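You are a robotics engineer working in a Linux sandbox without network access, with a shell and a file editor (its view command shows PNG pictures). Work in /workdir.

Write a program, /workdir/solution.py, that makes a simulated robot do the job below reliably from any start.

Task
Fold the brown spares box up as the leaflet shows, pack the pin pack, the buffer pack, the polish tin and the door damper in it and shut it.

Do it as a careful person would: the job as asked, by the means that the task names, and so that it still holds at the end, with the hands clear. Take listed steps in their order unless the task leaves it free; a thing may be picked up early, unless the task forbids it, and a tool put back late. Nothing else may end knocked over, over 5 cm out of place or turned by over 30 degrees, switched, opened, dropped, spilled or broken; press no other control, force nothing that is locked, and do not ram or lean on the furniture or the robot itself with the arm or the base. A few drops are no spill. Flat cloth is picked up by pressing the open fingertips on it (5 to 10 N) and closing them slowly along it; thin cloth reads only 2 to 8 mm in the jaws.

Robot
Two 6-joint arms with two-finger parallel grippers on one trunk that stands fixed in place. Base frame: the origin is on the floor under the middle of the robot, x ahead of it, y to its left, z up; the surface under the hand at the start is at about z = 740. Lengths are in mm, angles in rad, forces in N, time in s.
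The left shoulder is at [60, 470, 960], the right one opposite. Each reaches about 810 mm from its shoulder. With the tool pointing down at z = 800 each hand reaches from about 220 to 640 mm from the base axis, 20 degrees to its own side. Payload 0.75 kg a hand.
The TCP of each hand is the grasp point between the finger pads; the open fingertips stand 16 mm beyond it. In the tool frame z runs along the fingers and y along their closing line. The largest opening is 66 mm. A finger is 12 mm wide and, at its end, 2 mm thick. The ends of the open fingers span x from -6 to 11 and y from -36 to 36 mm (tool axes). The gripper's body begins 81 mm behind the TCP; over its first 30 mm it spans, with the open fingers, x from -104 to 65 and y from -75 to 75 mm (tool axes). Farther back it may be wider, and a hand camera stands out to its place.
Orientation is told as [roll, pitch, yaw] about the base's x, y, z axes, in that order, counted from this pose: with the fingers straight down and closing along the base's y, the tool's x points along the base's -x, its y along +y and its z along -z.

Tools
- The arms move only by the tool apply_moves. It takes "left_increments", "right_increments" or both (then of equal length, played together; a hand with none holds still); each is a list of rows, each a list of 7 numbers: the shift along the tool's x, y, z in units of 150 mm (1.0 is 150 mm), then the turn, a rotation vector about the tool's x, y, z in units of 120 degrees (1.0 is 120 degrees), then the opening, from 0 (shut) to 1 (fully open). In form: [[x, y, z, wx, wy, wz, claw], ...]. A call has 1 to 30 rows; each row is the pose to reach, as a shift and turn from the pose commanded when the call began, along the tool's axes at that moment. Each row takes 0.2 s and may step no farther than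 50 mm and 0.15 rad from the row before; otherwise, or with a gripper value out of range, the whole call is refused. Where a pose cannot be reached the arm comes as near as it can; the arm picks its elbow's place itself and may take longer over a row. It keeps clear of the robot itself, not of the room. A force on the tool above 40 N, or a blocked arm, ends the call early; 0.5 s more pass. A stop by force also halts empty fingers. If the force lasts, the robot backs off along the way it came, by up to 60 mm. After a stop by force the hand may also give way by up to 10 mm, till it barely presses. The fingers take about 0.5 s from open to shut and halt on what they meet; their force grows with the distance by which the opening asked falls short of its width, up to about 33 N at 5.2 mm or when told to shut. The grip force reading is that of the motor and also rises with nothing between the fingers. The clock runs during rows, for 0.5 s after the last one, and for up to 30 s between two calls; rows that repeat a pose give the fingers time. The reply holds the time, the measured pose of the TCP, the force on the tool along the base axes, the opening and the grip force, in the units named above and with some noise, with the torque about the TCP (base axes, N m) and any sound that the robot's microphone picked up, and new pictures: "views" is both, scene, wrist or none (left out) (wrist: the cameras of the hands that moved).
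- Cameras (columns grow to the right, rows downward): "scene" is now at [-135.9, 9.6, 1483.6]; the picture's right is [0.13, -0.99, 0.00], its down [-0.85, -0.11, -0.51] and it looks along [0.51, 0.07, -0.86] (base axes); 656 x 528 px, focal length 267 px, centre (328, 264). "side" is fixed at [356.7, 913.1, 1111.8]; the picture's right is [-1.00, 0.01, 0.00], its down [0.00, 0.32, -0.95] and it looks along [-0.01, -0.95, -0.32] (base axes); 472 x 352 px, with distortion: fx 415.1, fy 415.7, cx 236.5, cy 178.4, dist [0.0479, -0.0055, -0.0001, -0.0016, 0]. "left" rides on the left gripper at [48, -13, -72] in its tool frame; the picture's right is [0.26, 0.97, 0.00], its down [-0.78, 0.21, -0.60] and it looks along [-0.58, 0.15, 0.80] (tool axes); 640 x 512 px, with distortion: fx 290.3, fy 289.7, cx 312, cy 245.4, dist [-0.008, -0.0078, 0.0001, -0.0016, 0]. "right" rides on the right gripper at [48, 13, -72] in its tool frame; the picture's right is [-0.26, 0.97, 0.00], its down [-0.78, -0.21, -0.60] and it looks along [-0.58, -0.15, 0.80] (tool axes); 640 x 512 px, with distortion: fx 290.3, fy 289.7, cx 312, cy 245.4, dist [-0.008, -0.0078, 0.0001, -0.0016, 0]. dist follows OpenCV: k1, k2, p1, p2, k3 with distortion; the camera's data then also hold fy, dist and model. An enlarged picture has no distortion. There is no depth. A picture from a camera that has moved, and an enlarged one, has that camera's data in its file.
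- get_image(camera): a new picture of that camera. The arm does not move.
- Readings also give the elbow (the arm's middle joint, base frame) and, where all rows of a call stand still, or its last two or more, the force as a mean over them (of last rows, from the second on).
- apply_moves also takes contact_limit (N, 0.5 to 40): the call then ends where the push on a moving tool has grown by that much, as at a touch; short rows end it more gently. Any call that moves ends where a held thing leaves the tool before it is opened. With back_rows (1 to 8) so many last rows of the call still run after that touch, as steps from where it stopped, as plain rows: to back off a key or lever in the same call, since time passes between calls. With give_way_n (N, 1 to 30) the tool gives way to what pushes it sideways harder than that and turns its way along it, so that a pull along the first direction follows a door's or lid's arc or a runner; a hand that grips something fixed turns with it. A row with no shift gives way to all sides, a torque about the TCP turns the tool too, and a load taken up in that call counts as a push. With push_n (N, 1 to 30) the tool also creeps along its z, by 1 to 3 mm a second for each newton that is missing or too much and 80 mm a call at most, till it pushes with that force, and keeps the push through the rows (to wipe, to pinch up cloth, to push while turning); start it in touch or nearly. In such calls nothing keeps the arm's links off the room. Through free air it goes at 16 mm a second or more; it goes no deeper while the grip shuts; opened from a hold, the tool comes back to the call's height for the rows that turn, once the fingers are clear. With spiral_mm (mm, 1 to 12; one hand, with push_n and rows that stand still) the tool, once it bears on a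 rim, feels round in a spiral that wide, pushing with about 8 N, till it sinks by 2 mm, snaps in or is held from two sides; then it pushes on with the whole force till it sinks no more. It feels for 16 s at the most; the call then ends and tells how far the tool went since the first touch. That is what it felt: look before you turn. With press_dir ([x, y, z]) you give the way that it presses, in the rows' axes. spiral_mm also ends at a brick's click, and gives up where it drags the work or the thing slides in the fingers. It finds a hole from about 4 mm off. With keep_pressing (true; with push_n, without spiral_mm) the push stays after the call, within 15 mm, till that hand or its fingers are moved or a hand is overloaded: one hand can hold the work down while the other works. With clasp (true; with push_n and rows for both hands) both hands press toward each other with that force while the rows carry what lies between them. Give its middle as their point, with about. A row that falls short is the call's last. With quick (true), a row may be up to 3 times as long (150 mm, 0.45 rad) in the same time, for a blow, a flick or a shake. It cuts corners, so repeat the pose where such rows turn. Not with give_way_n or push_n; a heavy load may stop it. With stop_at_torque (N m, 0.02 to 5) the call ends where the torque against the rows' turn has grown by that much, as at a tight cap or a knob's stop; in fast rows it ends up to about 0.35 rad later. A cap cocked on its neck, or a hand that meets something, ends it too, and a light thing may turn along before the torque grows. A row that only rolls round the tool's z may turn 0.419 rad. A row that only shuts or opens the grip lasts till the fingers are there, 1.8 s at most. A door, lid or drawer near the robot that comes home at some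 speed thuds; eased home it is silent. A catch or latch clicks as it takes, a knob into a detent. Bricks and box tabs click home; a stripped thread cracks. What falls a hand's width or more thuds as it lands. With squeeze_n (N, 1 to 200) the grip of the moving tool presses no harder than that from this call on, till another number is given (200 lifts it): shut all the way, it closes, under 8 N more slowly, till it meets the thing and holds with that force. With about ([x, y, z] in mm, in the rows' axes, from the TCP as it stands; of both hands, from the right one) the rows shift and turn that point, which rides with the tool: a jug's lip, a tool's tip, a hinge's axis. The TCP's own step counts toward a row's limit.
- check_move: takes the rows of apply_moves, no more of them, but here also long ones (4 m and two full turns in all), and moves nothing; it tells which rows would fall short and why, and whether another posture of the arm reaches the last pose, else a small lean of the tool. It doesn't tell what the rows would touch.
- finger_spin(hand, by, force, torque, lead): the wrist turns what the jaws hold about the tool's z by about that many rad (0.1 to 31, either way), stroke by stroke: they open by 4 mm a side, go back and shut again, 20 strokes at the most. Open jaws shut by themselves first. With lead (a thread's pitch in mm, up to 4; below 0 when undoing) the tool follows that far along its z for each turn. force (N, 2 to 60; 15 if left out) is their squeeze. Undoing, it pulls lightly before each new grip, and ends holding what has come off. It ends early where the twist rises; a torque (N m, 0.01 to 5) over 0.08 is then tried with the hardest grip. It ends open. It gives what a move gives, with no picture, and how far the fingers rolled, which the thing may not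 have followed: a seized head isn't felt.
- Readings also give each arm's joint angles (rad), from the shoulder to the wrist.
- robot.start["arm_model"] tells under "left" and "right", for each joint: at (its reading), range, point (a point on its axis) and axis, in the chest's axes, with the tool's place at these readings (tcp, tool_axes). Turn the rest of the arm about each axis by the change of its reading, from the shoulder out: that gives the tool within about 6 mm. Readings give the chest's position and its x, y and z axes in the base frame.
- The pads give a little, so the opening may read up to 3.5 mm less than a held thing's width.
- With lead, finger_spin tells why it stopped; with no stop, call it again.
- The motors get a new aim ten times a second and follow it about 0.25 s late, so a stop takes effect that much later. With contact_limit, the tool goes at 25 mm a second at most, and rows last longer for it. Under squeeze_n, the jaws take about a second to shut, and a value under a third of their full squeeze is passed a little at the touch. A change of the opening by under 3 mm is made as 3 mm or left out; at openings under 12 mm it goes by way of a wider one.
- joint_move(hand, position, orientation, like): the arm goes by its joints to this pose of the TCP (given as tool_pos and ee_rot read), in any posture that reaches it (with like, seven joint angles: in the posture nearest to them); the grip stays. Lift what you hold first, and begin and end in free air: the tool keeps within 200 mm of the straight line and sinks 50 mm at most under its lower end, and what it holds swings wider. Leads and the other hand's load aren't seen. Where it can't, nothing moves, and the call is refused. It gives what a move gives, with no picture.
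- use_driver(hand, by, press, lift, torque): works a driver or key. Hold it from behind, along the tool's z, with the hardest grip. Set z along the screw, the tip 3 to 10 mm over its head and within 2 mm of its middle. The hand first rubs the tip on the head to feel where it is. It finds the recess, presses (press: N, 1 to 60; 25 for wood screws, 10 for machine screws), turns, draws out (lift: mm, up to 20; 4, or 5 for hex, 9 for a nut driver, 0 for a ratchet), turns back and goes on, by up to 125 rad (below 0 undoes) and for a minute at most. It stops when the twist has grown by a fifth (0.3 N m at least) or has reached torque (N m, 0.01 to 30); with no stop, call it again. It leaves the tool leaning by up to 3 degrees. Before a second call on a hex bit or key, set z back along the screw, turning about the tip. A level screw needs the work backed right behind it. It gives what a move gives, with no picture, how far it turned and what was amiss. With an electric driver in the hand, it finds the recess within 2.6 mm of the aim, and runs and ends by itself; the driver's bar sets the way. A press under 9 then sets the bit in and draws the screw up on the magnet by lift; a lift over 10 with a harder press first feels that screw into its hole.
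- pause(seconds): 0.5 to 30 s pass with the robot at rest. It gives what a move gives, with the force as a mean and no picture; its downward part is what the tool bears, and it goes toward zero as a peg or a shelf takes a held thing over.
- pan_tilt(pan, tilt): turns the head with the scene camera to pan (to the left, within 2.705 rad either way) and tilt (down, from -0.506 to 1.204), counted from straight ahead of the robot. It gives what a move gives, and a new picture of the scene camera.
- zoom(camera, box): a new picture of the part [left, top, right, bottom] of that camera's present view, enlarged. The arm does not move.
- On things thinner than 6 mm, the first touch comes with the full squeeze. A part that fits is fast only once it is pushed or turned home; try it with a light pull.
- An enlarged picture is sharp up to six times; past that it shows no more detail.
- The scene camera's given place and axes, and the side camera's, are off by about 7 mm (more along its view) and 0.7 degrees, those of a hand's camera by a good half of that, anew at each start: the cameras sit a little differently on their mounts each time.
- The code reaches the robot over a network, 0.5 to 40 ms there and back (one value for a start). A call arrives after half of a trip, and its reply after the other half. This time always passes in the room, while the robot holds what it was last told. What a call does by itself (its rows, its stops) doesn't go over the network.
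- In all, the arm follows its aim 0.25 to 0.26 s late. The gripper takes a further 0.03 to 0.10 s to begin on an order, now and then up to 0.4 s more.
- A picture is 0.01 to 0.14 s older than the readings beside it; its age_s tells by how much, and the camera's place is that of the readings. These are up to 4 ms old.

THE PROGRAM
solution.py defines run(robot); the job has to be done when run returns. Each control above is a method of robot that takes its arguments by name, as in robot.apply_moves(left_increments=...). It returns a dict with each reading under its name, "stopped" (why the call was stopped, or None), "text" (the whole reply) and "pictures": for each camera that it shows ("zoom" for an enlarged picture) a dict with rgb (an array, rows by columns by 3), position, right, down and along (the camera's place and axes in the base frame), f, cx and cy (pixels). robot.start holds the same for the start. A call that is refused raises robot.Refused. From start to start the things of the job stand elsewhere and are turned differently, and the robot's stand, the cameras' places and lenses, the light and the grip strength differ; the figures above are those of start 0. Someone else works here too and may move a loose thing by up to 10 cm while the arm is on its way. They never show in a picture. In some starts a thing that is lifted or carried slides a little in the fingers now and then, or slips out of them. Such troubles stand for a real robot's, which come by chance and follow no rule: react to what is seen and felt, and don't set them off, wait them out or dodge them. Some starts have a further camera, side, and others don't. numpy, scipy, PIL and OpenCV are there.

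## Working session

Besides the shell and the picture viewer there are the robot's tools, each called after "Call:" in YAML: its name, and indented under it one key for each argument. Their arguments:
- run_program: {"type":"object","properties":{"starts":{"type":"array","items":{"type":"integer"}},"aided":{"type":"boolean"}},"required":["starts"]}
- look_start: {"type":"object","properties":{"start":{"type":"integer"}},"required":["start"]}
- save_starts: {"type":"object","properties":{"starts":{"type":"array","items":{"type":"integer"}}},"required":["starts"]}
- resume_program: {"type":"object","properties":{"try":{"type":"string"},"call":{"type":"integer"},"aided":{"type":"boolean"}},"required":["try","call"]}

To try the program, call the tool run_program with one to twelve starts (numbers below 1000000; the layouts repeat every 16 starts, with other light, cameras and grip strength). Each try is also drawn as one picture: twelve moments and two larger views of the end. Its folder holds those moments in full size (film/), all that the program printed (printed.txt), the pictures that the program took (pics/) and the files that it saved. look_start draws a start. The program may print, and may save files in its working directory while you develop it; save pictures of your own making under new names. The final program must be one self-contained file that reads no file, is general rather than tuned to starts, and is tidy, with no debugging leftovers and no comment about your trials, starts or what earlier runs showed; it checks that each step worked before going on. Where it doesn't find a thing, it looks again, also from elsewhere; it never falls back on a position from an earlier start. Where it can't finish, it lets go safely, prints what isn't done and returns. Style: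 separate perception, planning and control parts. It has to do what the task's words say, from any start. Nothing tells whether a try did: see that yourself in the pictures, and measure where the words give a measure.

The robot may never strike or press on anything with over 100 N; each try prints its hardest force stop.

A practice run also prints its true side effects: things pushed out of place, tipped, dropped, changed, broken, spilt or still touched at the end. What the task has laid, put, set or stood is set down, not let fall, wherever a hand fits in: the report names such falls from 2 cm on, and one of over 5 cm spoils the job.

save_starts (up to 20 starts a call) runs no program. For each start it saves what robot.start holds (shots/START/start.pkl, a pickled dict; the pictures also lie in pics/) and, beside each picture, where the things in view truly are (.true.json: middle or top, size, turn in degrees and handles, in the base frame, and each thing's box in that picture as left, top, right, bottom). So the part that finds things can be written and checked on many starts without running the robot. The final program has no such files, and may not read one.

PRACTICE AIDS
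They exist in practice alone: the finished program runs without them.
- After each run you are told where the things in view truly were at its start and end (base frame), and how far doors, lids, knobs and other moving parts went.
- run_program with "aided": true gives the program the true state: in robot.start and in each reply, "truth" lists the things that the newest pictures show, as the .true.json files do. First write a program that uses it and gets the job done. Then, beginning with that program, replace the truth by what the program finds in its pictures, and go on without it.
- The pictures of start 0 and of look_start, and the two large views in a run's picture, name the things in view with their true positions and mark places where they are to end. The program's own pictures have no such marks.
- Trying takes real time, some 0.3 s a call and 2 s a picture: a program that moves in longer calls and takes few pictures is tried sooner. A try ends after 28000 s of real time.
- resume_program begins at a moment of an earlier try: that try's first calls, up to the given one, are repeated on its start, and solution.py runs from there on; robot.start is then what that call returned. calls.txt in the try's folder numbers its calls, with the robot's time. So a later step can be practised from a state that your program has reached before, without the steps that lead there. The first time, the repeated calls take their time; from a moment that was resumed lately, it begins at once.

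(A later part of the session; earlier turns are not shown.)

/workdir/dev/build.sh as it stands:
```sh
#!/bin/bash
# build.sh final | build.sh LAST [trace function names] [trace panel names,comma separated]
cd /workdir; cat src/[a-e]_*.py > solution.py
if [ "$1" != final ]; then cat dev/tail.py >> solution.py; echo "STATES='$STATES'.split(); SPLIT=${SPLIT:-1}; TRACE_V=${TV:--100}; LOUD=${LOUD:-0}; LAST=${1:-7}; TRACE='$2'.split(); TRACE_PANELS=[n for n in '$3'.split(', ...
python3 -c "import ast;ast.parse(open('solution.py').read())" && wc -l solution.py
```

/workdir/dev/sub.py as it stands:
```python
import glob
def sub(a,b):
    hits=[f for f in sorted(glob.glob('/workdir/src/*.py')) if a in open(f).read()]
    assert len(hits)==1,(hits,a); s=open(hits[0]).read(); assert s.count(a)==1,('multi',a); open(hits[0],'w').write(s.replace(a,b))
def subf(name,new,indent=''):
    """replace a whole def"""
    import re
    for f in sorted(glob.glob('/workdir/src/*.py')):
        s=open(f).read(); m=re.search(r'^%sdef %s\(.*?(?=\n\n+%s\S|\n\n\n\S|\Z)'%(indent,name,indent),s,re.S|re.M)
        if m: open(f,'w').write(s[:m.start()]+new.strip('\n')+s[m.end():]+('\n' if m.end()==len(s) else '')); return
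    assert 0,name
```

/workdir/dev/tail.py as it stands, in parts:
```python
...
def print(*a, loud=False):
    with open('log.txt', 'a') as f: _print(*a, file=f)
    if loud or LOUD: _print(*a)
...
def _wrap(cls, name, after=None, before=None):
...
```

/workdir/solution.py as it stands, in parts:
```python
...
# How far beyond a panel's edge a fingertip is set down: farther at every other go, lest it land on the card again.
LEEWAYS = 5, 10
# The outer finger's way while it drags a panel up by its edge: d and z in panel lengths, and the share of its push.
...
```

```bash
cd /workdir && cp -r src src_152 && cat > dev/hook_lee.py <<'EOF'
globals()['LEEWAYS'] = 10, 5
_wrap(Job, 'catch_edge', after=lambda job, r, arm, holder, cut, length, *a: print('   catch', sys._getframe(3).f_code.co_name, 'length %.0f' % length, 'leeway', job.leeway, 'found', r))
EOF
HOOK="$(cat dev/hook_lee.py)" dev/build.sh 7
```

```text
2362 solution.py
```

Call:
run_program:
  starts: [300,312,309,302]
  aided: true

```text
start 300: the program ran to its end; ended at 1417 s after 895 calls; force stops 0; side effects: none; picture: runs/153_start300/film.png
truly, at the start (base frame, mm): brown spares box middle [315.0, -128.0, 741.0], turned -149.0 degrees; pin pack middle [407.0, 131.0, 750.0], turned -168.0 degrees; brown spares box inside top [316.0, -129.0, 743.0], turned -149.0 degrees; buffer pack middle [566.0, 53.0, 749.0], turned -7.0 degrees; polish tin middle [222.0, 198.0, 749.0], turned -74.0 degrees; door damper middle [309.0, 122.0, 748.0], turned -154.0 degrees; brown spares box back wall middle [370.0, -220.0, 741.0], turned to -0.0 degrees (shut 90.0, open 0.0); brown spares box right side middle [210.0, -191.0, 741.0], turned to 0.0 degrees (shut 90.0, open 0.0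); brown spares box left front ear middle [364.0, 27.0, 741.0], turned to -0.0 degrees (shut 90.0, open 0.0); brown spares box left side middle [419.0, -65.0, 741.0], turned to 0.0 degrees (shut 90.0, open 0.0); brown spares box front wall middle [259.0, -36.0, 741.0], turned to -0.0 degrees (shut 90.0, open 0.0); brown spares box right back ear middle [266.0, -283.0, 741.0], turned to 0.0 degrees (shut 90.0, open 0.0); brown spares box left back ear middle [475.0, -156.0, 741.0], turned to 0.0 degrees (shut 90.0, open 0.0); brown spares box wall top middle [244.0, -12.0, 741.0], turned to -0.0 degrees (shut 90.0, open 0.0); brown spares box lid middle [423.0, -307.0, 741.0], turned to 0.0 degrees (shut 90.0, open 0.0); brown spares box inner wall middle [230.0, 13.0, 741.0], turned to -0.0 degrees (shut 90.0, open 0.0)
truly, at the end (base frame, mm): brown spares box middle [389.0, 52.0, 741.0], turned -179.0 degrees; pin pack middle [423.0, 72.0, 753.0], turned 91.0 degrees; brown spares box inside top [389.0, 50.0, 743.0], turned -179.0 degrees; buffer pack middle [346.0, 78.0, 752.0], turned -89.0 degrees; polish tin middle [423.0, 13.0, 752.0], turned 14.0 degrees; door damper middle [359.0, 15.0, 751.0], turned 91.0 degrees; brown spares box wall top middle [387.0, 131.0, 793.0], turned to 82.9 degrees (shut 90.0, open 0.0); brown spares box front wall middle [387.0, 134.0, 767.0], turned to 89.5 degrees (shut 90.0, open 0.0); brown spares box inner wall middle [387.0, 127.0, 768.0], turned to 96.2 degrees (shut 90.0, open 0.0); brown spares box lid flap middle [387.0, 122.0, 766.0], turned to 85.4 degrees (shut 90.0, open 0.0); brown spares box left front ear middle [454.0, 132.0, 767.0], turned to 89.6 degrees (shut 90.0, open 0.0); leaflet middle [665.0, -223.0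, 873.0], turned -77.0 degrees
truly, parts that move: brown spares box back wall turns from 90 (shut) to 0 (open) degrees: -0 at the start, -0.6 to 90.5 on the way, 87.7 at the end; brown spares box right side turns from 90 (shut) to 0 (open) degrees: 0 at the start, 0 to 153.7 on the way, 89.9 at the end; brown spares box left front ear turns from 90 (shut) to 0 (open) degrees: -0 at the start, -51.7 to 146.3 on the way, 89.6 at the end; brown spares box left side turns from 90 (shut) to 0 (open) degrees: 0 at the start, 0 to 152.9 on the way, 89.9 at the end; brown spares box front wall turns from 90 (shut) to 0 (open) degrees: -0 at the start, -0 to 90.5 on the way, 89.5 at the end; brown spares box right back ear turns from 90 (shut) to 0 (open) degrees: 0 at the start, -54.8 to 157.8 on the way, 89.5 at the end; brown spares box left back ear turns from 90 (shut) to 0 (open) degrees: 0 at the start, -51.7 to 157.7 on the way, 89.5 at the end; brown spares box wall top turns from 90 (shut) to 0 (open) degrees: -0 at the start, -0.1 to 98 on the way, 82.9 at the end
   #234 inspect buffer pack [563.8  46.  749. ] L [ 1.  -0.1  0. ] T [0. 0. 1.] flat | truth [566.0, 46.0, 749.0] -7.0 0
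   #234 TROUBLE the fingers missed the buffer pack @ carry:1684 take_hold:1702
END call 891 t 1417 FW 90 top 83 IW 96 fl 85 nfe 90 ffe 90 | pol(-35,40,11) pin(-36,-18,13) buf(40,-25,11) doo(28,38,10)

start 312: the program ran to its end; ended at 1271 s after 754 calls; force stops 0; side effects: none; picture: runs/153_start312/film.png
truly, at the start (base frame, mm): brown spares box middle [430.0, -203.0, 741.0], turned -177.0 degrees; pin pack middle [457.0, 81.0, 750.0], turned 163.0 degrees; brown spares box inside top [430.0, -205.0, 743.0], turned -177.0 degrees; buffer pack middle [469.0, 182.0, 749.0], turned -78.0 degrees; polish tin middle [637.0, -112.0, 749.0], turned 63.0 degrees; door damper middle [536.0, 138.0, 748.0], turned 78.0 degrees; brown spares box right side middle [308.0, -210.0, 741.0], turned to 0.0 degrees (shut 90.0, open 0.0); brown spares box front wall middle [424.0, -96.0, 741.0], turned to -0.0 degrees (shut 90.0, open 0.0); brown spares box right front ear middle [302.0, -102.0, 741.0], turned to -0.0 degrees (shut 90.0, open 0.0); brown spares box wall top middle [423.0, -67.0, 741.0], turned to -0.0 degrees (shut 90.0, open 0.0); brown spares box back wall middle [436.0, -310.0, 741.0], turned to -0.0 degrees (shut 90.0, open 0.0); brown spares box right back ear middle [314.0, -316.0, 741.0], turned to 0.0 degrees (shut 90.0, open 0.0); brown spares box inner wall middle [421.0, -39.0, 741.0], turned to -0.0 degrees (shut 90.0, open 0.0); brown spares box left side middle [552.0, -196.0, 741.0], turned to 0.0 degrees (shut 90.0, open 0.0); brown spares box left front ear middle [546.0, -89.0, 741.0], turned to -0.0 degrees (shut 90.0, open 0.0); brown spares box left back ear middle [558.0, -303.0, 741.0], turned to 0.0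 degrees (shut 90.0, open 0.0)
truly, at the end (base frame, mm): brown spares box middle [385.0, 50.0, 741.0], turned -179.0 degrees; pin pack middle [424.0, 70.0, 753.0], turned 91.0 degrees; brown spares box inside top [385.0, 48.0, 743.0], turned -179.0 degrees; buffer pack middle [349.0, 73.0, 752.0], turned -90.0 degrees; polish tin middle [425.0, 9.0, 752.0], turned 125.0 degrees; door damper middle [345.0, 11.0, 751.0], turned 179.0 degrees; brown spares box wall top middle [384.0, 128.0, 793.0], turned to 83.5 degrees (shut 90.0, open 0.0); brown spares box front wall middle [384.0, 132.0, 767.0], turned to 89.5 degrees (shut 90.0, open 0.0); brown spares box right front ear middle [317.0, 127.0, 767.0], turned to 89.6 degrees (shut 90.0, open 0.0); brown spares box inner wall middle [384.0, 125.0, 768.0], turned to 95.7 degrees (shut 90.0, open 0.0); brown spares box lid flap middle [384.0, 120.0, 766.0], turned to 85.6 degrees (shut 90.0, open 0.0); brown spares box left front ear middle [451.0, 129.0, 767.0], turned to 89.6 degrees (shut 90.0, open 0.0)
truly, parts that move: brown spares box right side turns from 90 (shut) to 0 (open) degrees: 0 at the start, 0 to 152.4 on the way, 90 at the end; brown spares box front wall turns from 90 (shut) to 0 (open) degrees: -0 at the start, -0 to 90.5 on the way, 89.5 at the end; brown spares box right front ear turns from 90 (shut) to 0 (open) degrees: -0 at the start, -50.3 to 147.4 on the way, 89.6 at the end; brown spares box wall top turns from 90 (shut) to 0 (open) degrees: -0 at the start, -0.1 to 98.3 on the way, 83.5 at the end; brown spares box back wall turns from 90 (shut) to 0 (open) degrees: -0 at the start, -0.6 to 90.5 on the way, 87.7 at the end; brown spares box right back ear turns from 90 (shut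) to 0 (open) degrees: 0 at the start, -50.2 to 159.1 on the way, 89.5 at the end; brown spares box inner wall turns from 90 (shut) to 0 (open) degrees: -0 at the start, -1.6 to 109.4 on the way, 95.7 at the end; brown spares box left side turns from 90 (shut) to 0 (open) degrees: 0 at the start, 0 to 158.1 on the way, 90 at the end
END call 750 t 1270 FW 90 top 84 IW 96 fl 86 nfe 90 ffe 90 | pol(-40,40,11) pin(-40,-20,13) buf(34,-24,12) doo(39,37,10)

start 309: the program ran to its end; ended at 1232 s after 740 calls; force stops 0; side effects: none; picture: runs/153_start309/film.png
truly, at the start (base frame, mm): brown spares box middle [416.0, -169.0, 741.0], turned -162.0 degrees; pin pack middle [567.0, 215.0, 750.0], turned -64.0 degrees; brown spares box inside top [416.0, -171.0, 743.0], turned -162.0 degrees; buffer pack middle [430.0, 109.0, 749.0], turned -111.0 degrees; polish tin middle [561.0, 129.0, 749.0], turned -4.0 degrees; door damper middle [598.0, 32.0, 748.0], turned -105.0 degrees; brown spares box inner wall middle [366.0, -12.0, 741.0], turned to -0.0 degrees (shut 90.0, open 0.0); brown spares box wall top middle [374.0, -39.0, 741.0], turned to -0.0 degrees (shut 90.0, open 0.0); brown spares box right front ear middle [267.0, -104.0, 741.0], turned to -0.0 degrees (shut 90.0, open 0.0); brown spares box left front ear middle [499.0, -30.0, 741.0], turned to -0.0 degrees (shut 90.0, open 0.0); brown spares box front wall middle [383.0, -67.0, 741.0], turned to -0.0 degrees (shut 90.0, open 0.0); brown spares box right side middle [299.0, -206.0, 741.0], turned to 0.0 degrees (shut 90.0, open 0.0); brown spares box right back ear middle [332.0, -308.0, 741.0], turned to 0.0 degrees (shut 90.0, open 0.0); brown spares box back wall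 middle [448.0, -271.0, 741.0], turned to -0.0 degrees (shut 90.0, open 0.0); brown spares box left side middle [532.0, -132.0, 741.0], turned to 0.0 degrees (shut 90.0, open 0.0)
truly, at the end (base frame, mm): brown spares box middle [385.0, 49.0, 741.0], turned 180.0 degrees; pin pack middle [423.0, 69.0, 753.0], turned -91.0 degrees; brown spares box inside top [385.0, 47.0, 743.0], turned 180.0 degrees; buffer pack middle [348.0, 73.0, 752.0], turned -90.0 degrees; polish tin middle [423.0, 2.0, 752.0], turned -64.0 degrees; door damper middle [363.0, 14.0, 751.0], turned -1.0 degrees; brown spares box wall top middle [386.0, 127.0, 793.0], turned to 83.1 degrees (shut 90.0, open 0.0); brown spares box front wall middle [386.0, 131.0, 767.0], turned to 89.5 degrees (shut 90.0, open 0.0); brown spares box right front ear middle [319.0, 127.0, 767.0], turned to 89.6 degrees (shut 90.0, open 0.0); brown spares box inner wall middle [386.0, 123.0, 768.0], turned to 96.0 degrees (shut 90.0, open 0.0); brown spares box lid flap middle [386.0, 119.0, 765.0], turned to 85.1 degrees (shut 90.0, open 0.0); brown spares box left front ear middle [453.0, 127.0, 767.0], turned to 89.6 degrees (shut 90.0, open 0.0)
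truly, parts that move: brown spares box inner wall turns from 90 (shut) to 0 (open) degrees: -0 at the start, -0.1 to 108.9 on the way, 96 at the end; brown spares box wall top turns from 90 (shut) to 0 (open) degrees: -0 at the start, -0.1 to 98.3 on the way, 83.1 at the end; brown spares box right front ear turns from 90 (shut) to 0 (open) degrees: -0 at the start, -68.4 to 150.6 on the way, 89.6 at the end; brown spares box left front ear turns from 90 (shut) to 0 (open) degrees: -0 at the start, -72.1 to 144.1 on the way, 89.6 at the end; brown spares box front wall turns from 90 (shut) to 0 (open) degrees: -0 at the start, -0 to 90.5 on the way, 89.5 at the end; brown spares box right side turns from 90 (shut) to 0 (open) degrees: 0 at the start, 0 to 157.8 on the way, 90 at the end; brown spares box right back ear turns from 90 (shut) to 0 (open) degrees: 0 at the start, -68.4 to 159.1 on the way, 89.9 at the end; brown spares box back wall turns from 90 (shut) to 0 (open) degrees: -0 at the start, -0.3 to 90.6 on the way, 87.8 at the end
END call 736 t 1232 FW 90 top 83 IW 96 fl 85 nfe 90 ffe 90 | pol(-37,49,11) pin(-38,-17,13) buf(36,-21,11) doo(22,37,10)

start 302: the program ran to its end; ended at 1339 s after 858 calls; force stops 0; side effects: none; picture: runs/153_start302/film.png
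truly, at the start (base frame, mm): brown spares box middle [274.0, -219.0, 741.0], turned 171.0 degrees; pin pack middle [258.0, 187.0, 750.0], turned 56.0 degrees; brown spares box inside top [273.0, -221.0, 743.0], turned 171.0 degrees; buffer pack middle [333.0, 53.0, 749.0], turned 57.0 degrees; polish tin middle [379.0, 201.0, 749.0], turned -129.0 degrees; door damper middle [465.0, 9.0, 748.0], turned 137.0 degrees; brown spares box left side middle [394.0, -239.0, 741.0], turned to 0.0 degrees (shut 90.0, open 0.0); brown spares box left front ear middle [411.0, -132.0, 741.0], turned to -0.0 degrees (shut 90.0, open 0.0); brown spares box left back ear middle [377.0, -344.0, 741.0], turned to 0.0 degrees (shut 90.0, open 0.0); brown spares box front wall middle [290.0, -113.0, 741.0], turned to -0.0 degrees (shut 90.0, open 0.0); brown spares box back wall middle [257.0, -325.0, 741.0], turned to -0.0 degrees (shut 90.0, open 0.0); brown spares box wall top middle [295.0, -85.0, 741.0], turned to -0.0 degrees (shut 90.0, open 0.0); brown spares box inner wall middle [299.0, -57.0, 741.0], turned to -0.0 degrees (shut 90.0, open 0.0); brown spares box right side middle [153.0, -200.0, 741.0], turned to 0.0 degrees (shut 90.0, open 0.0); brown spares box right front ear middle [170.0, -94.0, 741.0], turned to -0.0 degrees (shut 90.0, open 0.0); brown spares box left lid wing middle [350.0, -447.0, 741.0], turned to 0.0 degrees (shut 90.0, open 0.0)
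truly, at the end (base frame, mm): brown spares box middle [384.0, 53.0, 741.0], turned -180.0 degrees; pin pack middle [424.0, 76.0, 753.0], turned 90.0 degrees; brown spares box inside top [384.0, 51.0, 743.0], turned -180.0 degrees; buffer pack middle [350.0, 75.0, 752.0], turned 90.0 degrees; polish tin middle [425.0, 15.0, 752.0], turned -12.0 degrees; door damper middle [342.0, 16.0, 751.0], turned -180.0 degrees; brown spares box wall top middle [384.0, 132.0, 793.0], turned to 80.9 degrees (shut 90.0, open 0.0); brown spares box right front ear middle [317.0, 131.0, 767.0], turned to 89.6 degrees (shut 90.0, open 0.0); brown spares box front wall middle [384.0, 135.0, 767.0], turned to 89.5 degrees (shut 90.0, open 0.0); brown spares box inner wall middle [384.0, 128.0, 768.0], turned to 98.2 degrees (shut 90.0, open 0.0); brown spares box lid flap middle [384.0, 123.0, 766.0], turned to 85.5 degrees (shut 90.0, open 0.0); brown spares box left front ear middle [452.0, 131.0, 767.0], turned to 89.6 degrees (shut 90.0, open 0.0)
truly, parts that move: brown spares box left side turns from 90 (shut) to 0 (open) degrees: 0 at the start, 0 to 156 on the way, 89.9 at the end; brown spares box left front ear turns from 90 (shut) to 0 (open) degrees: -0 at the start, -62.4 to 149.8 on the way, 89.6 at the end; brown spares box left back ear turns from 90 (shut) to 0 (open) degrees: 0 at the start, -62.4 to 155.9 on the way, 90 at the end; brown spares box front wall turns from 90 (shut) to 0 (open) degrees: -0 at the start, -0 to 90.5 on the way, 89.5 at the end; brown spares box back wall turns from 90 (shut) to 0 (open) degrees: -0 at the start, -0.3 to 91.1 on the way, 87.7 at the end; brown spares box wall top turns from 90 (shut) to 0 (open) degrees: -0 at the start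, -0.1 to 97.8 on the way, 80.9 at the end; brown spares box inner wall turns from 90 (shut) to 0 (open) degrees: -0 at the start, -1.6 to 109.2 on the way, 98.2 at the end; brown spares box right side turns from 90 (shut) to 0 (open) degrees: 0 at the start, 0 to 154.4 on the way, 89.9 at the end
   #528 inspect polish tin [408.5 260.4 749.5] L [1. 0. 0.] T [0. 0. 1.] flat | truth [402.0, 267.0, 749.0] -136.0 0
   #528 TROUBLE the fingers missed the polish tin @ carry:1684 take_hold:1702
END call 854 t 1339 FW 90 top 81 IW 98 fl 86 nfe 90 ffe 90 | pol(-34,33,11) pin(-32,-27,13) buf(41,-25,11) doo(48,33,10)
```

```bash
cd /workdir && for s in 300 312 309 302; do echo "$s: $(grep -h "   catch " runs/153_start$s/log.txt | sed 's/   catch [a-z_]* length //; s/ leeway /@/; s/ found /:/; s/  */ /g' | tr '\n' ' ')"; echo "   marks: $(grep -c "   mark" runs/153_start$s/log.txt)"; done; grep -B4 -A3 "TROUBLE" runs/153_start300/log.txt runs/153_start302/log.txt | cut -c20-170
```

```text
300: 51@10:[1.8 0.2] 51@10:[0.3 0.3] 51@10:[-1.9 -0.7] 51@10:[-7. -0.5] 107@10:[ 1.2 -2. ] 107@10:[ 0.8 -2. ] 246@10:[2.2 1. ] 43@10:[1.4 1.2] 43@10:[-7.9 1.2] 43@10:[1.6 0.6] 43@10:[1. 0.1] 43@10:[ 2.9 -0.7] 43@10:[-1.5 -0. ] 
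   marks: 11
312: 51@10:[ 2.7 -0.2] 51@10:[ 0.4 -0.6] 51@10:[ 0.8 -0.4] 51@10:[-5.9 -0.8] 107@10:[3.2 0.4] 107@10:[2.6 0.9] 246@10:[3.1 1. ] 43@10:[2.6 0.5] 43@10:[-4.5 0.4] 43@10:[2.8 0.3] 43@10:[ 2. -0.1] 43@10:[ 1.2 -0.1] 43@10:[-0.9 -0.2] 
   marks: 11
309: 51@10:[4.5 0.9] 51@10:[2.1 1.1] 51@10:[-2.1 0.5] 51@10:[-3.6 0.7] 107@10:[-0.3 0.6] 107@10:[-0.3 0.4] 246@10:[ 4.1 -0.3] 43@10:[2.7 1. ] 43@10:[-6.6 0.8] 43@10:[3.6 0.6] 43@10:[3.5 0.5] 43@10:[2.6 0.8] 43@10:[1. 0.6] 
   marks: 11
302: 51@10:[ 2.4 -1. ] 51@10:[ 0.4 -1.5] 51@10:[-2.8 -0.8] 51@10:[-5.6 -0.5] 107@10:[3.8 1.6] 107@10:[3.8 1.1] 246@10:[ 1.4 -0.7] 43@10:[ 2. -0.7] 43@10:[-4.3 -0.7] 43@10:[ 1.4 -1.7] 43@10:[ 0.9 -1.1] 43@10:[ 0.7 -0.5] 43@10:[-0.7 -1.4] 
   marks: 11
og.txt-   #201 see (339,-70,182) err(-2,1,-1) fs 90 ffe -23 fbe -24
og.txt-   mark 202 near
og.txt-   #203 carry l buffer pack (564,53)->(558,216) tilt 24 roll 0
og.txt-   #234 inspect buffer pack [563.8  46.  749. ] L [ 1.  -0.1  0. ] T [0. 0. 1.] flat | truth [566.0, 46.0, 749.0] -7.0 0
og.txt:   #234 TROUBLE the fingers missed the buffer pack @ carry:1684 take_hold:1702
og.txt-   #237 carry l buffer pack (565,47)->(558,216) tilt 30 roll 0
og.txt-   #255 drag (339,-70,182)->(402,-65)
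og.txt-   catch crease length 51 leeway 10 found [-1.9 -0.7]

og.txt-STEP 5 pack the things call 483 t 785
og.txt-   #485 tow (365,-56,180)->(365,40)
og.txt-   #498 carry l polish tin (385,196)->(401,-5) tilt 0 roll 0
og.txt-   #528 inspect polish tin [408.5 260.4 749.5] L [1. 0. 0.] T [0. 0. 1.] flat | truth [402.0, 267.0, 749.0] -136.0 0
og.txt:   #528 TROUBLE the fingers missed the polish tin @ carry:1684 take_hold:1702
og.txt-   #532 carry l polish tin (408,260)->(401,-5) tilt 0 roll 0
og.txt-   #558 carry l door damper (575,252)->(331,0) tilt 0 roll 0
og.txt-   #586 carry l pin pack (299,228)->(401,57) tilt 0 roll 0
```

```bash
cd /workdir && PYTHONPATH=dev python3 - <<'EOF'
from sub import *
sub('LEEWAYS = 5, 10','LEEWAYS = 8, 11')
EOF
(for s in 7 8; do python3 dev/dry.py -q $s; done & for s in 12 14; do python3 dev/dry.py -q $s; done; wait) | cut -c1-120
cp -r src src_154 && dev/build.sh final && awk 'length>120' solution.py && cp solution.py dev/solution_154.py && diff dev/solution_147.py solution.py | grep '^>'
```

```text
7 [338]  | withdraw=9@park:1491 sidefar=-29@crease:1826 sidenear=-21@crease:1826 flap=7@crease:1826 wingfar=-13@crease:1
12 [392]  | withdraw=9@park:1491 sidefar=-28@crease:1826 sidenear=-21@crease:1826 flap=7@crease:1826 wingfar=-14@crease:
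8 [389]  | withdraw=2@park:1491 sidefar=-29@crease:1826 sidenear=-21@crease:1834 flap=7@crease:1826 wingfar=-13@crease:1
14 [377]  | withdraw=9@park:1491 sidefar=-29@crease:1826 sidenear=-21@crease:1826 flap=7@crease:1826 wingfar=-13@crease:
2231 solution.py
> # How far beyond a panel's edge a fingertip is set down: farther at every other go, lest it land on the card again.
> LEEWAYS = 8, 11
>         self.leeway = LEEWAYS[0]
>         for attempt in range(tries):
>             self.leeway = LEEWAYS[attempt % 2]
>         hands.move({arm: [cut.aim(length + self.leeway, -1.5, lean), Aim(F=-3 * Z)]}, step=4, rest=2)
>         hands.move({arm: [cut.aim(length + self.leeway, 12, lean)]})
>         hands.move({arm: [Aim(arm.aim.p + Z * 8), cut.aim(length + self.leeway + 4, length * 0.65, lean),
>                           cut.aim(length + self.leeway, 12, lean)]}, step=10)
>         self.persist(lambda: self.angle("back wall") > 14, self.raise_back_wall, {"back wall": 90, "lid": 60}, tries=5)
>         hands.move({arm: [cut.aim(length + self.leeway, 12, 12)]})
```

Call:
run_program:
  starts: [322,323,324,325,326,327,328,329,330,331,332,333]

```text
start 322: the program ran to its end; ended at 1194 s after 702 calls; force stops 0; side effects: none; picture: runs/154_start322/film.png
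truly, at the start (base frame, mm): brown spares box middle [350.0, -142.0, 741.0], turned 154.0 degrees; pin pack middle [330.0, 299.0, 750.0], turned -95.0 degrees; brown spares box inside top [349.0, -143.0, 743.0], turned 154.0 degrees; buffer pack middle [385.0, 211.0, 749.0], turned 172.0 degrees; polish tin middle [567.0, 201.0, 749.0], turned -142.0 degrees; door damper middle [501.0, 111.0, 748.0], turned -82.0 degrees; brown spares box right side middle [240.0, -88.0, 741.0], turned to 0.0 degrees (shut 90.0, open 0.0); brown spares box right front ear middle [288.0, 9.0, 741.0], turned to -0.0 degrees (shut 90.0, open 0.0); brown spares box front wall middle [397.0, -45.0, 741.0], turned to -0.0 degrees (shut 90.0, open 0.0); brown spares box wall top middle [410.0, -19.0, 741.0], turned to -0.0 degrees (shut 90.0, open 0.0); brown spares box right back ear middle [193.0, -184.0, 741.0], turned to 0.0 degrees (shut 90.0, open 0.0); brown spares box inner wall middle [422.0, 6.0, 741.0], turned to -0.0 degrees (shut 90.0, open 0.0); brown spares box back wall middle [302.0, -238.0, 741.0], turned to -0.0 degrees (shut 90.0, open 0.0); brown spares box left side middle [459.0, -196.0, 741.0], turned to 0.0 degrees (shut 90.0, open 0.0); brown spares box left front ear middle [507.0, -99.0, 741.0], turned to -0.0 degrees (shut 90.0, open 0.0); brown spares box right lid wing middle [155.0, -283.0, 741.0], turned to 0.0 degrees (shut 90.0, open 0.0)
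truly, at the end (base frame, mm): brown spares box middle [383.0, 50.0, 741.0], turned 180.0 degrees; pin pack middle [422.0, 69.0, 753.0], turned -91.0 degrees; brown spares box inside top [383.0, 49.0, 743.0], turned 180.0 degrees; buffer pack middle [349.0, 74.0, 752.0], turned 90.0 degrees; polish tin middle [423.0, 8.0, 752.0], turned 155.0 degrees; door damper middle [359.0, 12.0, 751.0], turned -1.0 degrees; brown spares box wall top middle [383.0, 129.0, 793.0], turned to 82.7 degrees (shut 90.0, open 0.0); brown spares box front wall middle [383.0, 132.0, 767.0], turned to 89.5 degrees (shut 90.0, open 0.0); brown spares box right front ear middle [316.0, 129.0, 767.0], turned to 89.6 degrees (shut 90.0, open 0.0); brown spares box inner wall middle [383.0, 125.0, 768.0], turned to 96.4 degrees (shut 90.0, open 0.0); brown spares box lid flap middle [383.0, 121.0, 766.0], turned to 85.6 degrees (shut 90.0, open 0.0); brown spares box left front ear middle [451.0, 129.0, 767.0], turned to 89.6 degrees (shut 90.0, open 0.0)
truly, parts that move: brown spares box right side turns from 90 (shut) to 0 (open) degrees: 0 at the start, 0 to 156.5 on the way, 90.1 at the end; brown spares box right front ear turns from 90 (shut) to 0 (open) degrees: -0 at the start, -64.3 to 143.9 on the way, 89.6 at the end; brown spares box front wall turns from 90 (shut) to 0 (open) degrees: -0 at the start, -0 to 90.6 on the way, 89.5 at the end; brown spares box wall top turns from 90 (shut) to 0 (open) degrees: -0 at the start, -0.1 to 97.5 on the way, 82.7 at the end; brown spares box right back ear turns from 90 (shut) to 0 (open) degrees: 0 at the start, -64.3 to 160.5 on the way, 89.7 at the end; brown spares box inner wall turns from 90 (shut) to 0 (open) degrees: -0 at the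 start, -1.5 to 108 on the way, 96.4 at the end; brown spares box back wall turns from 90 (shut) to 0 (open) degrees: -0 at the start, -0.7 to 90.6 on the way, 87.7 at the end; brown spares box left side turns from 90 (shut) to 0 (open) degrees: 0 at the start, 0 to 147.6 on the way, 89.9 at the end
The box is folded, packed and shut.

start 323: the program ran to its end; ended at 1317 s after 779 calls; force stops 0; side effects: none; picture: runs/154_start323/film.png
truly, at the start (base frame, mm): brown spares box middle [438.0, -248.0, 741.0], turned 162.0 degrees; pin pack middle [305.0, 23.0, 750.0], turned 34.0 degrees; brown spares box inside top [438.0, -249.0, 743.0], turned 162.0 degrees; buffer pack middle [573.0, 131.0, 749.0], turned -164.0 degrees; polish tin middle [444.0, 21.0, 749.0], turned 174.0 degrees; door damper middle [627.0, -144.0, 748.0], turned -61.0 degrees; brown spares box right front ear middle [356.0, -107.0, 741.0], turned to -0.0 degrees (shut 90.0, open 0.0); brown spares box back wall middle [404.0, -350.0, 741.0], turned to -0.0 degrees (shut 90.0, open 0.0); brown spares box right back ear middle [289.0, -311.0, 741.0], turned to 0.0 degrees (shut 90.0, open 0.0); brown spares box right side middle [322.0, -209.0, 741.0], turned to 0.0 degrees (shut 90.0, open 0.0); brown spares box inner wall middle [490.0, -92.0, 741.0], turned to -0.0 degrees (shut 90.0, open 0.0); brown spares box lid middle [372.0, -446.0, 741.0], turned to 0.0 degrees (shut 90.0, open 0.0); brown spares box wall top middle [481.0, -119.0, 741.0], turned to -0.0 degrees (shut 90.0, open 0.0); brown spares box front wall middle [472.0, -146.0, 741.0], turned to -0.0 degrees (shut 90.0, open 0.0); brown spares box right lid wing middle [265.0, -414.0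, 741.0], turned to 0.0 degrees (shut 90.0, open 0.0); brown spares box left back ear middle [520.0, -388.0, 741.0], turned to 0.0 degrees (shut 90.0, open 0.0)
truly, at the end (base frame, mm): brown spares box middle [390.0, 54.0, 741.0], turned -179.0 degrees; pin pack middle [425.0, 78.0, 753.0], turned 91.0 degrees; brown spares box inside top [390.0, 53.0, 743.0], turned -179.0 degrees; buffer pack middle [352.0, 78.0, 752.0], turned -90.0 degrees; polish tin middle [428.0, 12.0, 752.0], turned 125.0 degrees; door damper middle [356.0, 12.0, 751.0], turned 6.0 degrees; brown spares box wall top middle [389.0, 133.0, 793.0], turned to 82.9 degrees (shut 90.0, open 0.0); brown spares box right front ear middle [322.0, 132.0, 767.0], turned to 89.6 degrees (shut 90.0, open 0.0); brown spares box front wall middle [389.0, 136.0, 767.0], turned to 89.5 degrees (shut 90.0, open 0.0); brown spares box inner wall middle [389.0, 129.0, 768.0], turned to 96.2 degrees (shut 90.0, open 0.0); brown spares box lid flap middle [389.0, 125.0, 766.0], turned to 85.3 degrees (shut 90.0, open 0.0); brown spares box left front ear middle [456.0, 133.0, 767.0], turned to 89.6 degrees (shut 90.0, open 0.0)
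truly, parts that move: brown spares box right front ear turns from 90 (shut) to 0 (open) degrees: -0 at the start, -68.5 to 148.1 on the way, 89.6 at the end; brown spares box back wall turns from 90 (shut) to 0 (open) degrees: -0 at the start, -0.6 to 90.5 on the way, 87.7 at the end; brown spares box right back ear turns from 90 (shut) to 0 (open) degrees: 0 at the start, -68.5 to 159.1 on the way, 89.5 at the end; brown spares box right side turns from 90 (shut) to 0 (open) degrees: 0 at the start, 0 to 157.8 on the way, 90 at the end; brown spares box inner wall turns from 90 (shut) to 0 (open) degrees: -0 at the start, -1.5 to 109.9 on the way, 96.2 at the end; brown spares box lid turns from 90 (shut) to 0 (open) degrees: 0 at the start, 0 to 94.5 on the way, 94.5 at the end; brown spares box wall top turns from 90 (shut) to 0 (open) degrees: -0 at the start, -0.1 to 98 on the way, 82.9 at the end; brown spares box front wall turns from 90 (shut) to 0 (open) degrees: -0 at the start, -0 to 90.6 on the way, 89.5 at the end
The box is folded, packed and shut.

start 324: the program ran to its end; ended at 1172 s after 694 calls; force stops 0; side effects: none; picture: runs/154_start324/film.png
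truly, at the start (base frame, mm): brown spares box middle [395.0, -44.0, 741.0], turned 160.0 degrees; pin pack middle [475.0, 360.0, 750.0], turned 58.0 degrees; brown spares box inside top [394.0, -46.0, 743.0], turned 160.0 degrees; buffer pack middle [547.0, 159.0, 749.0], turned 21.0 degrees; polish tin middle [581.0, 347.0, 749.0], turned -162.0 degrees; door damper middle [348.0, 187.0, 748.0], turned -25.0 degrees; brown spares box right side middle [280.0, -2.0, 741.0], turned to 0.0 degrees (shut 90.0, open 0.0); brown spares box inner wall middle [451.0, 110.0, 741.0], turned to -0.0 degrees (shut 90.0, open 0.0); brown spares box right back ear middle [243.0, -102.0, 741.0], turned to 0.0 degrees (shut 90.0, open 0.0); brown spares box right front ear middle [317.0, 99.0, 741.0], turned to -0.0 degrees (shut 90.0, open 0.0); brown spares box wall top middle [442.0, 83.0, 741.0], turned to -0.0 degrees (shut 90.0, open 0.0); brown spares box back wall middle [357.0, -145.0, 741.0], turned to -0.0 degrees (shut 90.0, open 0.0); brown spares box front wall middle [432.0, 56.0, 741.0], turned to -0.0 degrees (shut 90.0, open 0.0); brown spares box right lid wing middle [216.0, -205.0, 741.0], turned to 0.0 degrees (shut 90.0, open 0.0); brown spares box lid middle [322.0, -241.0, 741.0], turned to -0.0 degrees (shut 90.0, open 0.0); brown spares box left side middle [509.0, -87.0, 741.0], turned to 0.0 degrees (shut 90.0, open 0.0)
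truly, at the end (base frame, mm): brown spares box middle [385.0, 42.0, 741.0], turned 179.0 degrees; pin pack middle [422.0, 63.0, 753.0], turned 89.0 degrees; brown spares box inside top [385.0, 41.0, 743.0], turned 179.0 degrees; buffer pack middle [350.0, 68.0, 752.0], turned 88.0 degrees; polish tin middle [423.0, -5.0, 752.0], turned 122.0 degrees; door damper middle [360.0, 8.0, 751.0], turned -2.0 degrees; brown spares box wall top middle [386.0, 121.0, 793.0], turned to 81.8 degrees (shut 90.0, open 0.0); brown spares box right front ear middle [319.0, 122.0, 767.0], turned to 89.6 degrees (shut 90.0, open 0.0); brown spares box front wall middle [387.0, 124.0, 767.0], turned to 89.5 degrees (shut 90.0, open 0.0); brown spares box inner wall middle [386.0, 117.0, 768.0], turned to 97.3 degrees (shut 90.0, open 0.0); brown spares box lid flap middle [386.0, 112.0, 766.0], turned to 85.5 degrees (shut 90.0, open 0.0); brown spares box left front ear middle [454.0, 119.0, 767.0], turned to 89.6 degrees (shut 90.0, open 0.0)
truly, parts that move: brown spares box right side turns from 90 (shut) to 0 (open) degrees: 0 at the start, 0 to 158.2 on the way, 90 at the end; brown spares box inner wall turns from 90 (shut) to 0 (open) degrees: -0 at the start, -1.6 to 109.3 on the way, 97.3 at the end; brown spares box right back ear turns from 90 (shut) to 0 (open) degrees: 0 at the start, -69.8 to 154.7 on the way, 89.5 at the end; brown spares box right front ear turns from 90 (shut) to 0 (open) degrees: -0 at the start, -69.9 to 149.8 on the way, 89.6 at the end; brown spares box wall top turns from 90 (shut) to 0 (open) degrees: -0 at the start, -0.1 to 97.6 on the way, 81.8 at the end; brown spares box back wall turns from 90 (shut) to 0 (open) degrees: -0 at the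 start, -0.4 to 90.5 on the way, 87.7 at the end; brown spares box front wall turns from 90 (shut) to 0 (open) degrees: -0 at the start, -0 to 90.5 on the way, 89.5 at the end; brown spares box right lid wing turns from 90 (shut) to 0 (open) degrees: 0 at the start, 0 to 170.7 on the way, 100.5 at the end
The box is folded, packed and shut.

start 325: the program ran to its end; ended at 1217 s after 704 calls; force stops 0; side effects: none; picture: runs/154_start325/film.png
truly, at the start (base frame, mm): brown spares box middle [416.0, -169.0, 741.0], turned -162.0 degrees; pin pack middle [567.0, 215.0, 750.0], turned -64.0 degrees; brown spares box inside top [416.0, -171.0, 743.0], turned -162.0 degrees; buffer pack middle [430.0, 109.0, 749.0], turned -111.0 degrees; polish tin middle [561.0, 129.0, 749.0], turned -4.0 degrees; door damper middle [598.0, 32.0, 748.0], turned -105.0 degrees; brown spares box inner wall middle [366.0, -12.0, 741.0], turned to -0.0 degrees (shut 90.0, open 0.0); brown spares box wall top middle [374.0, -39.0, 741.0], turned to -0.0 degrees (shut 90.0, open 0.0); brown spares box left front ear middle [499.0, -30.0, 741.0], turned to -0.0 degrees (shut 90.0, open 0.0); brown spares box front wall middle [383.0, -67.0, 741.0], turned to -0.0 degrees (shut 90.0, open 0.0); brown spares box right front ear middle [267.0, -104.0, 741.0], turned to -0.0 degrees (shut 90.0, open 0.0); brown spares box right side middle [299.0, -206.0, 741.0], turned to 0.0 degrees (shut 90.0, open 0.0); brown spares box back wall middle [448.0, -271.0, 741.0], turned to -0.0 degrees (shut 90.0, open 0.0); brown spares box right back ear middle [332.0, -308.0, 741.0], turned to 0.0 degrees (shut 90.0, open 0.0); brown spares box left side middle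 [532.0, -132.0, 741.0], turned to 0.0 degrees (shut 90.0, open 0.0); brown spares box left back ear middle [564.0, -234.0, 741.0], turned to 0.0 degrees (shut 90.0, open 0.0)
truly, at the end (base frame, mm): brown spares box middle [388.0, 59.0, 741.0], turned 179.0 degrees; pin pack middle [428.0, 77.0, 753.0], turned -91.0 degrees; brown spares box inside top [388.0, 57.0, 743.0], turned 179.0 degrees; buffer pack middle [353.0, 83.0, 752.0], turned -90.0 degrees; polish tin middle [426.0, 13.0, 752.0], turned -64.0 degrees; door damper middle [363.0, 22.0, 751.0], turned -1.0 degrees; brown spares box wall top middle [389.0, 137.0, 793.0], turned to 80.1 degrees (shut 90.0, open 0.0); brown spares box right front ear middle [322.0, 138.0, 767.0], turned to 89.6 degrees (shut 90.0, open 0.0); brown spares box front wall middle [389.0, 141.0, 767.0], turned to 89.5 degrees (shut 90.0, open 0.0); brown spares box inner wall middle [389.0, 134.0, 769.0], turned to 99.0 degrees (shut 90.0, open 0.0); brown spares box lid flap middle [389.0, 129.0, 768.0], turned to 86.4 degrees (shut 90.0, open 0.0); brown spares box left front ear middle [456.0, 137.0, 767.0], turned to 89.6 degrees (shut 90.0, open 0.0)
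truly, parts that move: brown spares box inner wall turns from 90 (shut) to 0 (open) degrees: -0 at the start, -1.6 to 109.5 on the way, 99 at the end; brown spares box wall top turns from 90 (shut) to 0 (open) degrees: -0 at the start, -0.1 to 97.9 on the way, 80.1 at the end; brown spares box left front ear turns from 90 (shut) to 0 (open) degrees: -0 at the start, -72.1 to 144.5 on the way, 89.6 at the end; brown spares box front wall turns from 90 (shut) to 0 (open) degrees: -0 at the start, -0 to 90.5 on the way, 89.5 at the end; brown spares box right front ear turns from 90 (shut) to 0 (open) degrees: -0 at the start, -72.2 to 148.6 on the way, 89.6 at the end; brown spares box right side turns from 90 (shut) to 0 (open) degrees: 0 at the start, 0 to 159 on the way, 90 at the end; brown spares box back wall turns from 90 (shut) to 0 (open) degrees: -0 at the start, -0.4 to 90.6 on the way, 87.7 at the end; brown spares box right back ear turns from 90 (shut) to 0 (open) degrees: 0 at the start, -72.2 to 162.6 on the way, 89.9 at the end
The box is folded, packed and shut.

start 326: the program ran to its end; ended at 1275 s after 785 calls; force stops 0; side effects: none; picture: runs/154_start326/film.png
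truly, at the start (base frame, mm): brown spares box middle [442.0, -177.0, 741.0], turned -175.0 degrees; pin pack middle [330.0, 127.0, 750.0], turned -34.0 degrees; brown spares box inside top [442.0, -179.0, 743.0], turned -175.0 degrees; buffer pack middle [370.0, 229.0, 749.0], turned -3.0 degrees; polish tin middle [556.0, 228.0, 749.0], turned -139.0 degrees; door damper middle [444.0, 97.0, 748.0], turned -21.0 degrees; brown spares box right side middle [320.0, -188.0, 741.0], turned to 0.0 degrees (shut 90.0, open 0.0); brown spares box right front ear middle [311.0, -80.0, 741.0], turned to -0.0 degrees (shut 90.0, open 0.0); brown spares box front wall middle [433.0, -70.0, 741.0], turned to -0.0 degrees (shut 90.0, open 0.0); brown spares box wall top middle [431.0, -42.0, 741.0], turned to -0.0 degrees (shut 90.0, open 0.0); brown spares box inner wall middle [428.0, -13.0, 741.0], turned to -0.0 degrees (shut 90.0, open 0.0); brown spares box right back ear middle [330.0, -294.0, 741.0], turned to 0.0 degrees (shut 90.0, open 0.0); brown spares box back wall middle [451.0, -284.0, 741.0], turned to -0.0 degrees (shut 90.0, open 0.0); brown spares box left side middle [564.0, -167.0, 741.0], turned to 0.0 degrees (shut 90.0, open 0.0); brown spares box left front ear middle [555.0, -60.0, 741.0], turned to -0.0 degrees (shut 90.0, open 0.0); brown spares box right lid wing middle [349.0, -398.0, 741.0], turned to 0.0 degrees (shut 90.0, open 0.0)
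truly, at the end (base frame, mm): brown spares box middle [385.0, 52.0, 741.0], turned 179.0 degrees; pin pack middle [422.0, 73.0, 753.0], turned -92.0 degrees; brown spares box inside top [385.0, 50.0, 743.0], turned 179.0 degrees; buffer pack middle [341.0, 83.0, 752.0], turned -91.0 degrees; polish tin middle [419.0, 11.0, 752.0], turned 157.0 degrees; door damper middle [353.0, 7.0, 751.0], turned -91.0 degrees; brown spares box wall top middle [386.0, 130.0, 793.0], turned to 82.5 degrees (shut 90.0, open 0.0); brown spares box right front ear middle [319.0, 131.0, 767.0], turned to 89.6 degrees (shut 90.0, open 0.0); brown spares box front wall middle [386.0, 133.0, 767.0], turned to 89.5 degrees (shut 90.0, open 0.0); brown spares box inner wall middle [386.0, 126.0, 768.0], turned to 96.6 degrees (shut 90.0, open 0.0); brown spares box lid flap middle [386.0, 122.0, 765.0], turned to 85.1 degrees (shut 90.0, open 0.0); brown spares box left front ear middle [453.0, 129.0, 767.0], turned to 89.6 degrees (shut 90.0, open 0.0)
truly, parts that move: brown spares box right side turns from 90 (shut) to 0 (open) degrees: 0 at the start, 0 to 158.1 on the way, 90 at the end; brown spares box right front ear turns from 90 (shut) to 0 (open) degrees: -0 at the start, -69.5 to 152.4 on the way, 89.6 at the end; brown spares box front wall turns from 90 (shut) to 0 (open) degrees: -0 at the start, -0 to 90.5 on the way, 89.5 at the end; brown spares box wall top turns from 90 (shut) to 0 (open) degrees: -0 at the start, -0.1 to 98.3 on the way, 82.5 at the end; brown spares box inner wall turns from 90 (shut) to 0 (open) degrees: -0 at the start, -1.5 to 109.2 on the way, 96.6 at the end; brown spares box right back ear turns from 90 (shut) to 0 (open) degrees: 0 at the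 start, -69.5 to 155.8 on the way, 89.5 at the end; brown spares box back wall turns from 90 (shut) to 0 (open) degrees: -0 at the start, -0.2 to 90.5 on the way, 87.7 at the end; brown spares box left side turns from 90 (shut) to 0 (open) degrees: 0 at the start, 0 to 158.4 on the way, 90 at the end
The box is folded, packed and shut.

start 327: the program ran to its end; ended at 1168 s after 665 calls; force stops 0; side effects: none; picture: runs/154_start327/film.png
truly, at the start (base frame, mm): brown spares box middle [332.0, -94.0, 741.0], turned 155.0 degrees; pin pack middle [526.0, 213.0, 750.0], turned -97.0 degrees; brown spares box inside top [331.0, -95.0, 743.0], turned 155.0 degrees; buffer pack middle [553.0, 88.0, 749.0], turned 89.0 degrees; polish tin middle [321.0, 257.0, 749.0], turned 172.0 degrees; door damper middle [534.0, 323.0, 748.0], turned -114.0 degrees; brown spares box right side middle [221.0, -42.0, 741.0], turned to 0.0 degrees (shut 90.0, open 0.0); brown spares box right front ear middle [266.0, 55.0, 741.0], turned to -0.0 degrees (shut 90.0, open 0.0); brown spares box front wall middle [377.0, 4.0, 741.0], turned to -0.0 degrees (shut 90.0, open 0.0); brown spares box wall top middle [389.0, 30.0, 741.0], turned to -0.0 degrees (shut 90.0, open 0.0); brown spares box inner wall middle [401.0, 56.0, 741.0], turned to -0.0 degrees (shut 90.0, open 0.0); brown spares box right back ear middle [176.0, -139.0, 741.0], turned to 0.0 degrees (shut 90.0, open 0.0); brown spares box back wall middle [287.0, -191.0, 741.0], turned to -0.0 degrees (shut 90.0, open 0.0); brown spares box left side middle [443.0, -145.0, 741.0], turned to 0.0 degrees (shut 90.0, open 0.0); brown spares box left front ear middle [488.0, -47.0, 741.0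], turned to -0.0 degrees (shut 90.0, open 0.0); brown spares box left back ear middle [398.0, -242.0, 741.0], turned to 0.0 degrees (shut 90.0, open 0.0)
truly, at the end (base frame, mm): brown spares box middle [381.0, 47.0, 741.0], turned 180.0 degrees; pin pack middle [418.0, 68.0, 753.0], turned -90.0 degrees; brown spares box inside top [381.0, 46.0, 743.0], turned 180.0 degrees; buffer pack middle [345.0, 71.0, 752.0], turned 90.0 degrees; polish tin middle [418.0, 6.0, 752.0], turned 127.0 degrees; door damper middle [344.0, 9.0, 751.0], turned 180.0 degrees; brown spares box wall top middle [381.0, 126.0, 793.0], turned to 83.0 degrees (shut 90.0, open 0.0); brown spares box right front ear middle [314.0, 126.0, 767.0], turned to 89.6 degrees (shut 90.0, open 0.0); brown spares box front wall middle [381.0, 129.0, 767.0], turned to 89.5 degrees (shut 90.0, open 0.0); brown spares box inner wall middle [381.0, 122.0, 768.0], turned to 96.2 degrees (shut 90.0, open 0.0); brown spares box lid flap middle [381.0, 118.0, 766.0], turned to 85.5 degrees (shut 90.0, open 0.0); brown spares box left front ear middle [448.0, 125.0, 767.0], turned to 89.6 degrees (shut 90.0, open 0.0)
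truly, parts that move: brown spares box right side turns from 90 (shut) to 0 (open) degrees: 0 at the start, 0 to 155.9 on the way, 90 at the end; brown spares box right front ear turns from 90 (shut) to 0 (open) degrees: -0 at the start, -62.5 to 147.1 on the way, 89.6 at the end; brown spares box front wall turns from 90 (shut) to 0 (open) degrees: -0 at the start, -0 to 90.5 on the way, 89.5 at the end; brown spares box wall top turns from 90 (shut) to 0 (open) degrees: -0 at the start, -0.1 to 98.3 on the way, 83 at the end; brown spares box inner wall turns from 90 (shut) to 0 (open) degrees: -0 at the start, -0 to 108.7 on the way, 96.2 at the end; brown spares box right back ear turns from 90 (shut) to 0 (open) degrees: 0 at the start, -62.4 to 155.6 on the way, 89.5 at the end; brown spares box back wall turns from 90 (shut) to 0 (open) degrees: -0 at the start, -0.9 to 90.5 on the way, 87.7 at the end; brown spares box left side turns from 90 (shut) to 0 (open) degrees: 0 at the start, 0 to 157.7 on the way, 90 at the end
The box is folded, packed and shut.

start 328: the program ran to its end; ended at 1296 s after 790 calls; force stops 0; side effects: none; picture: runs/154_start328/film.png
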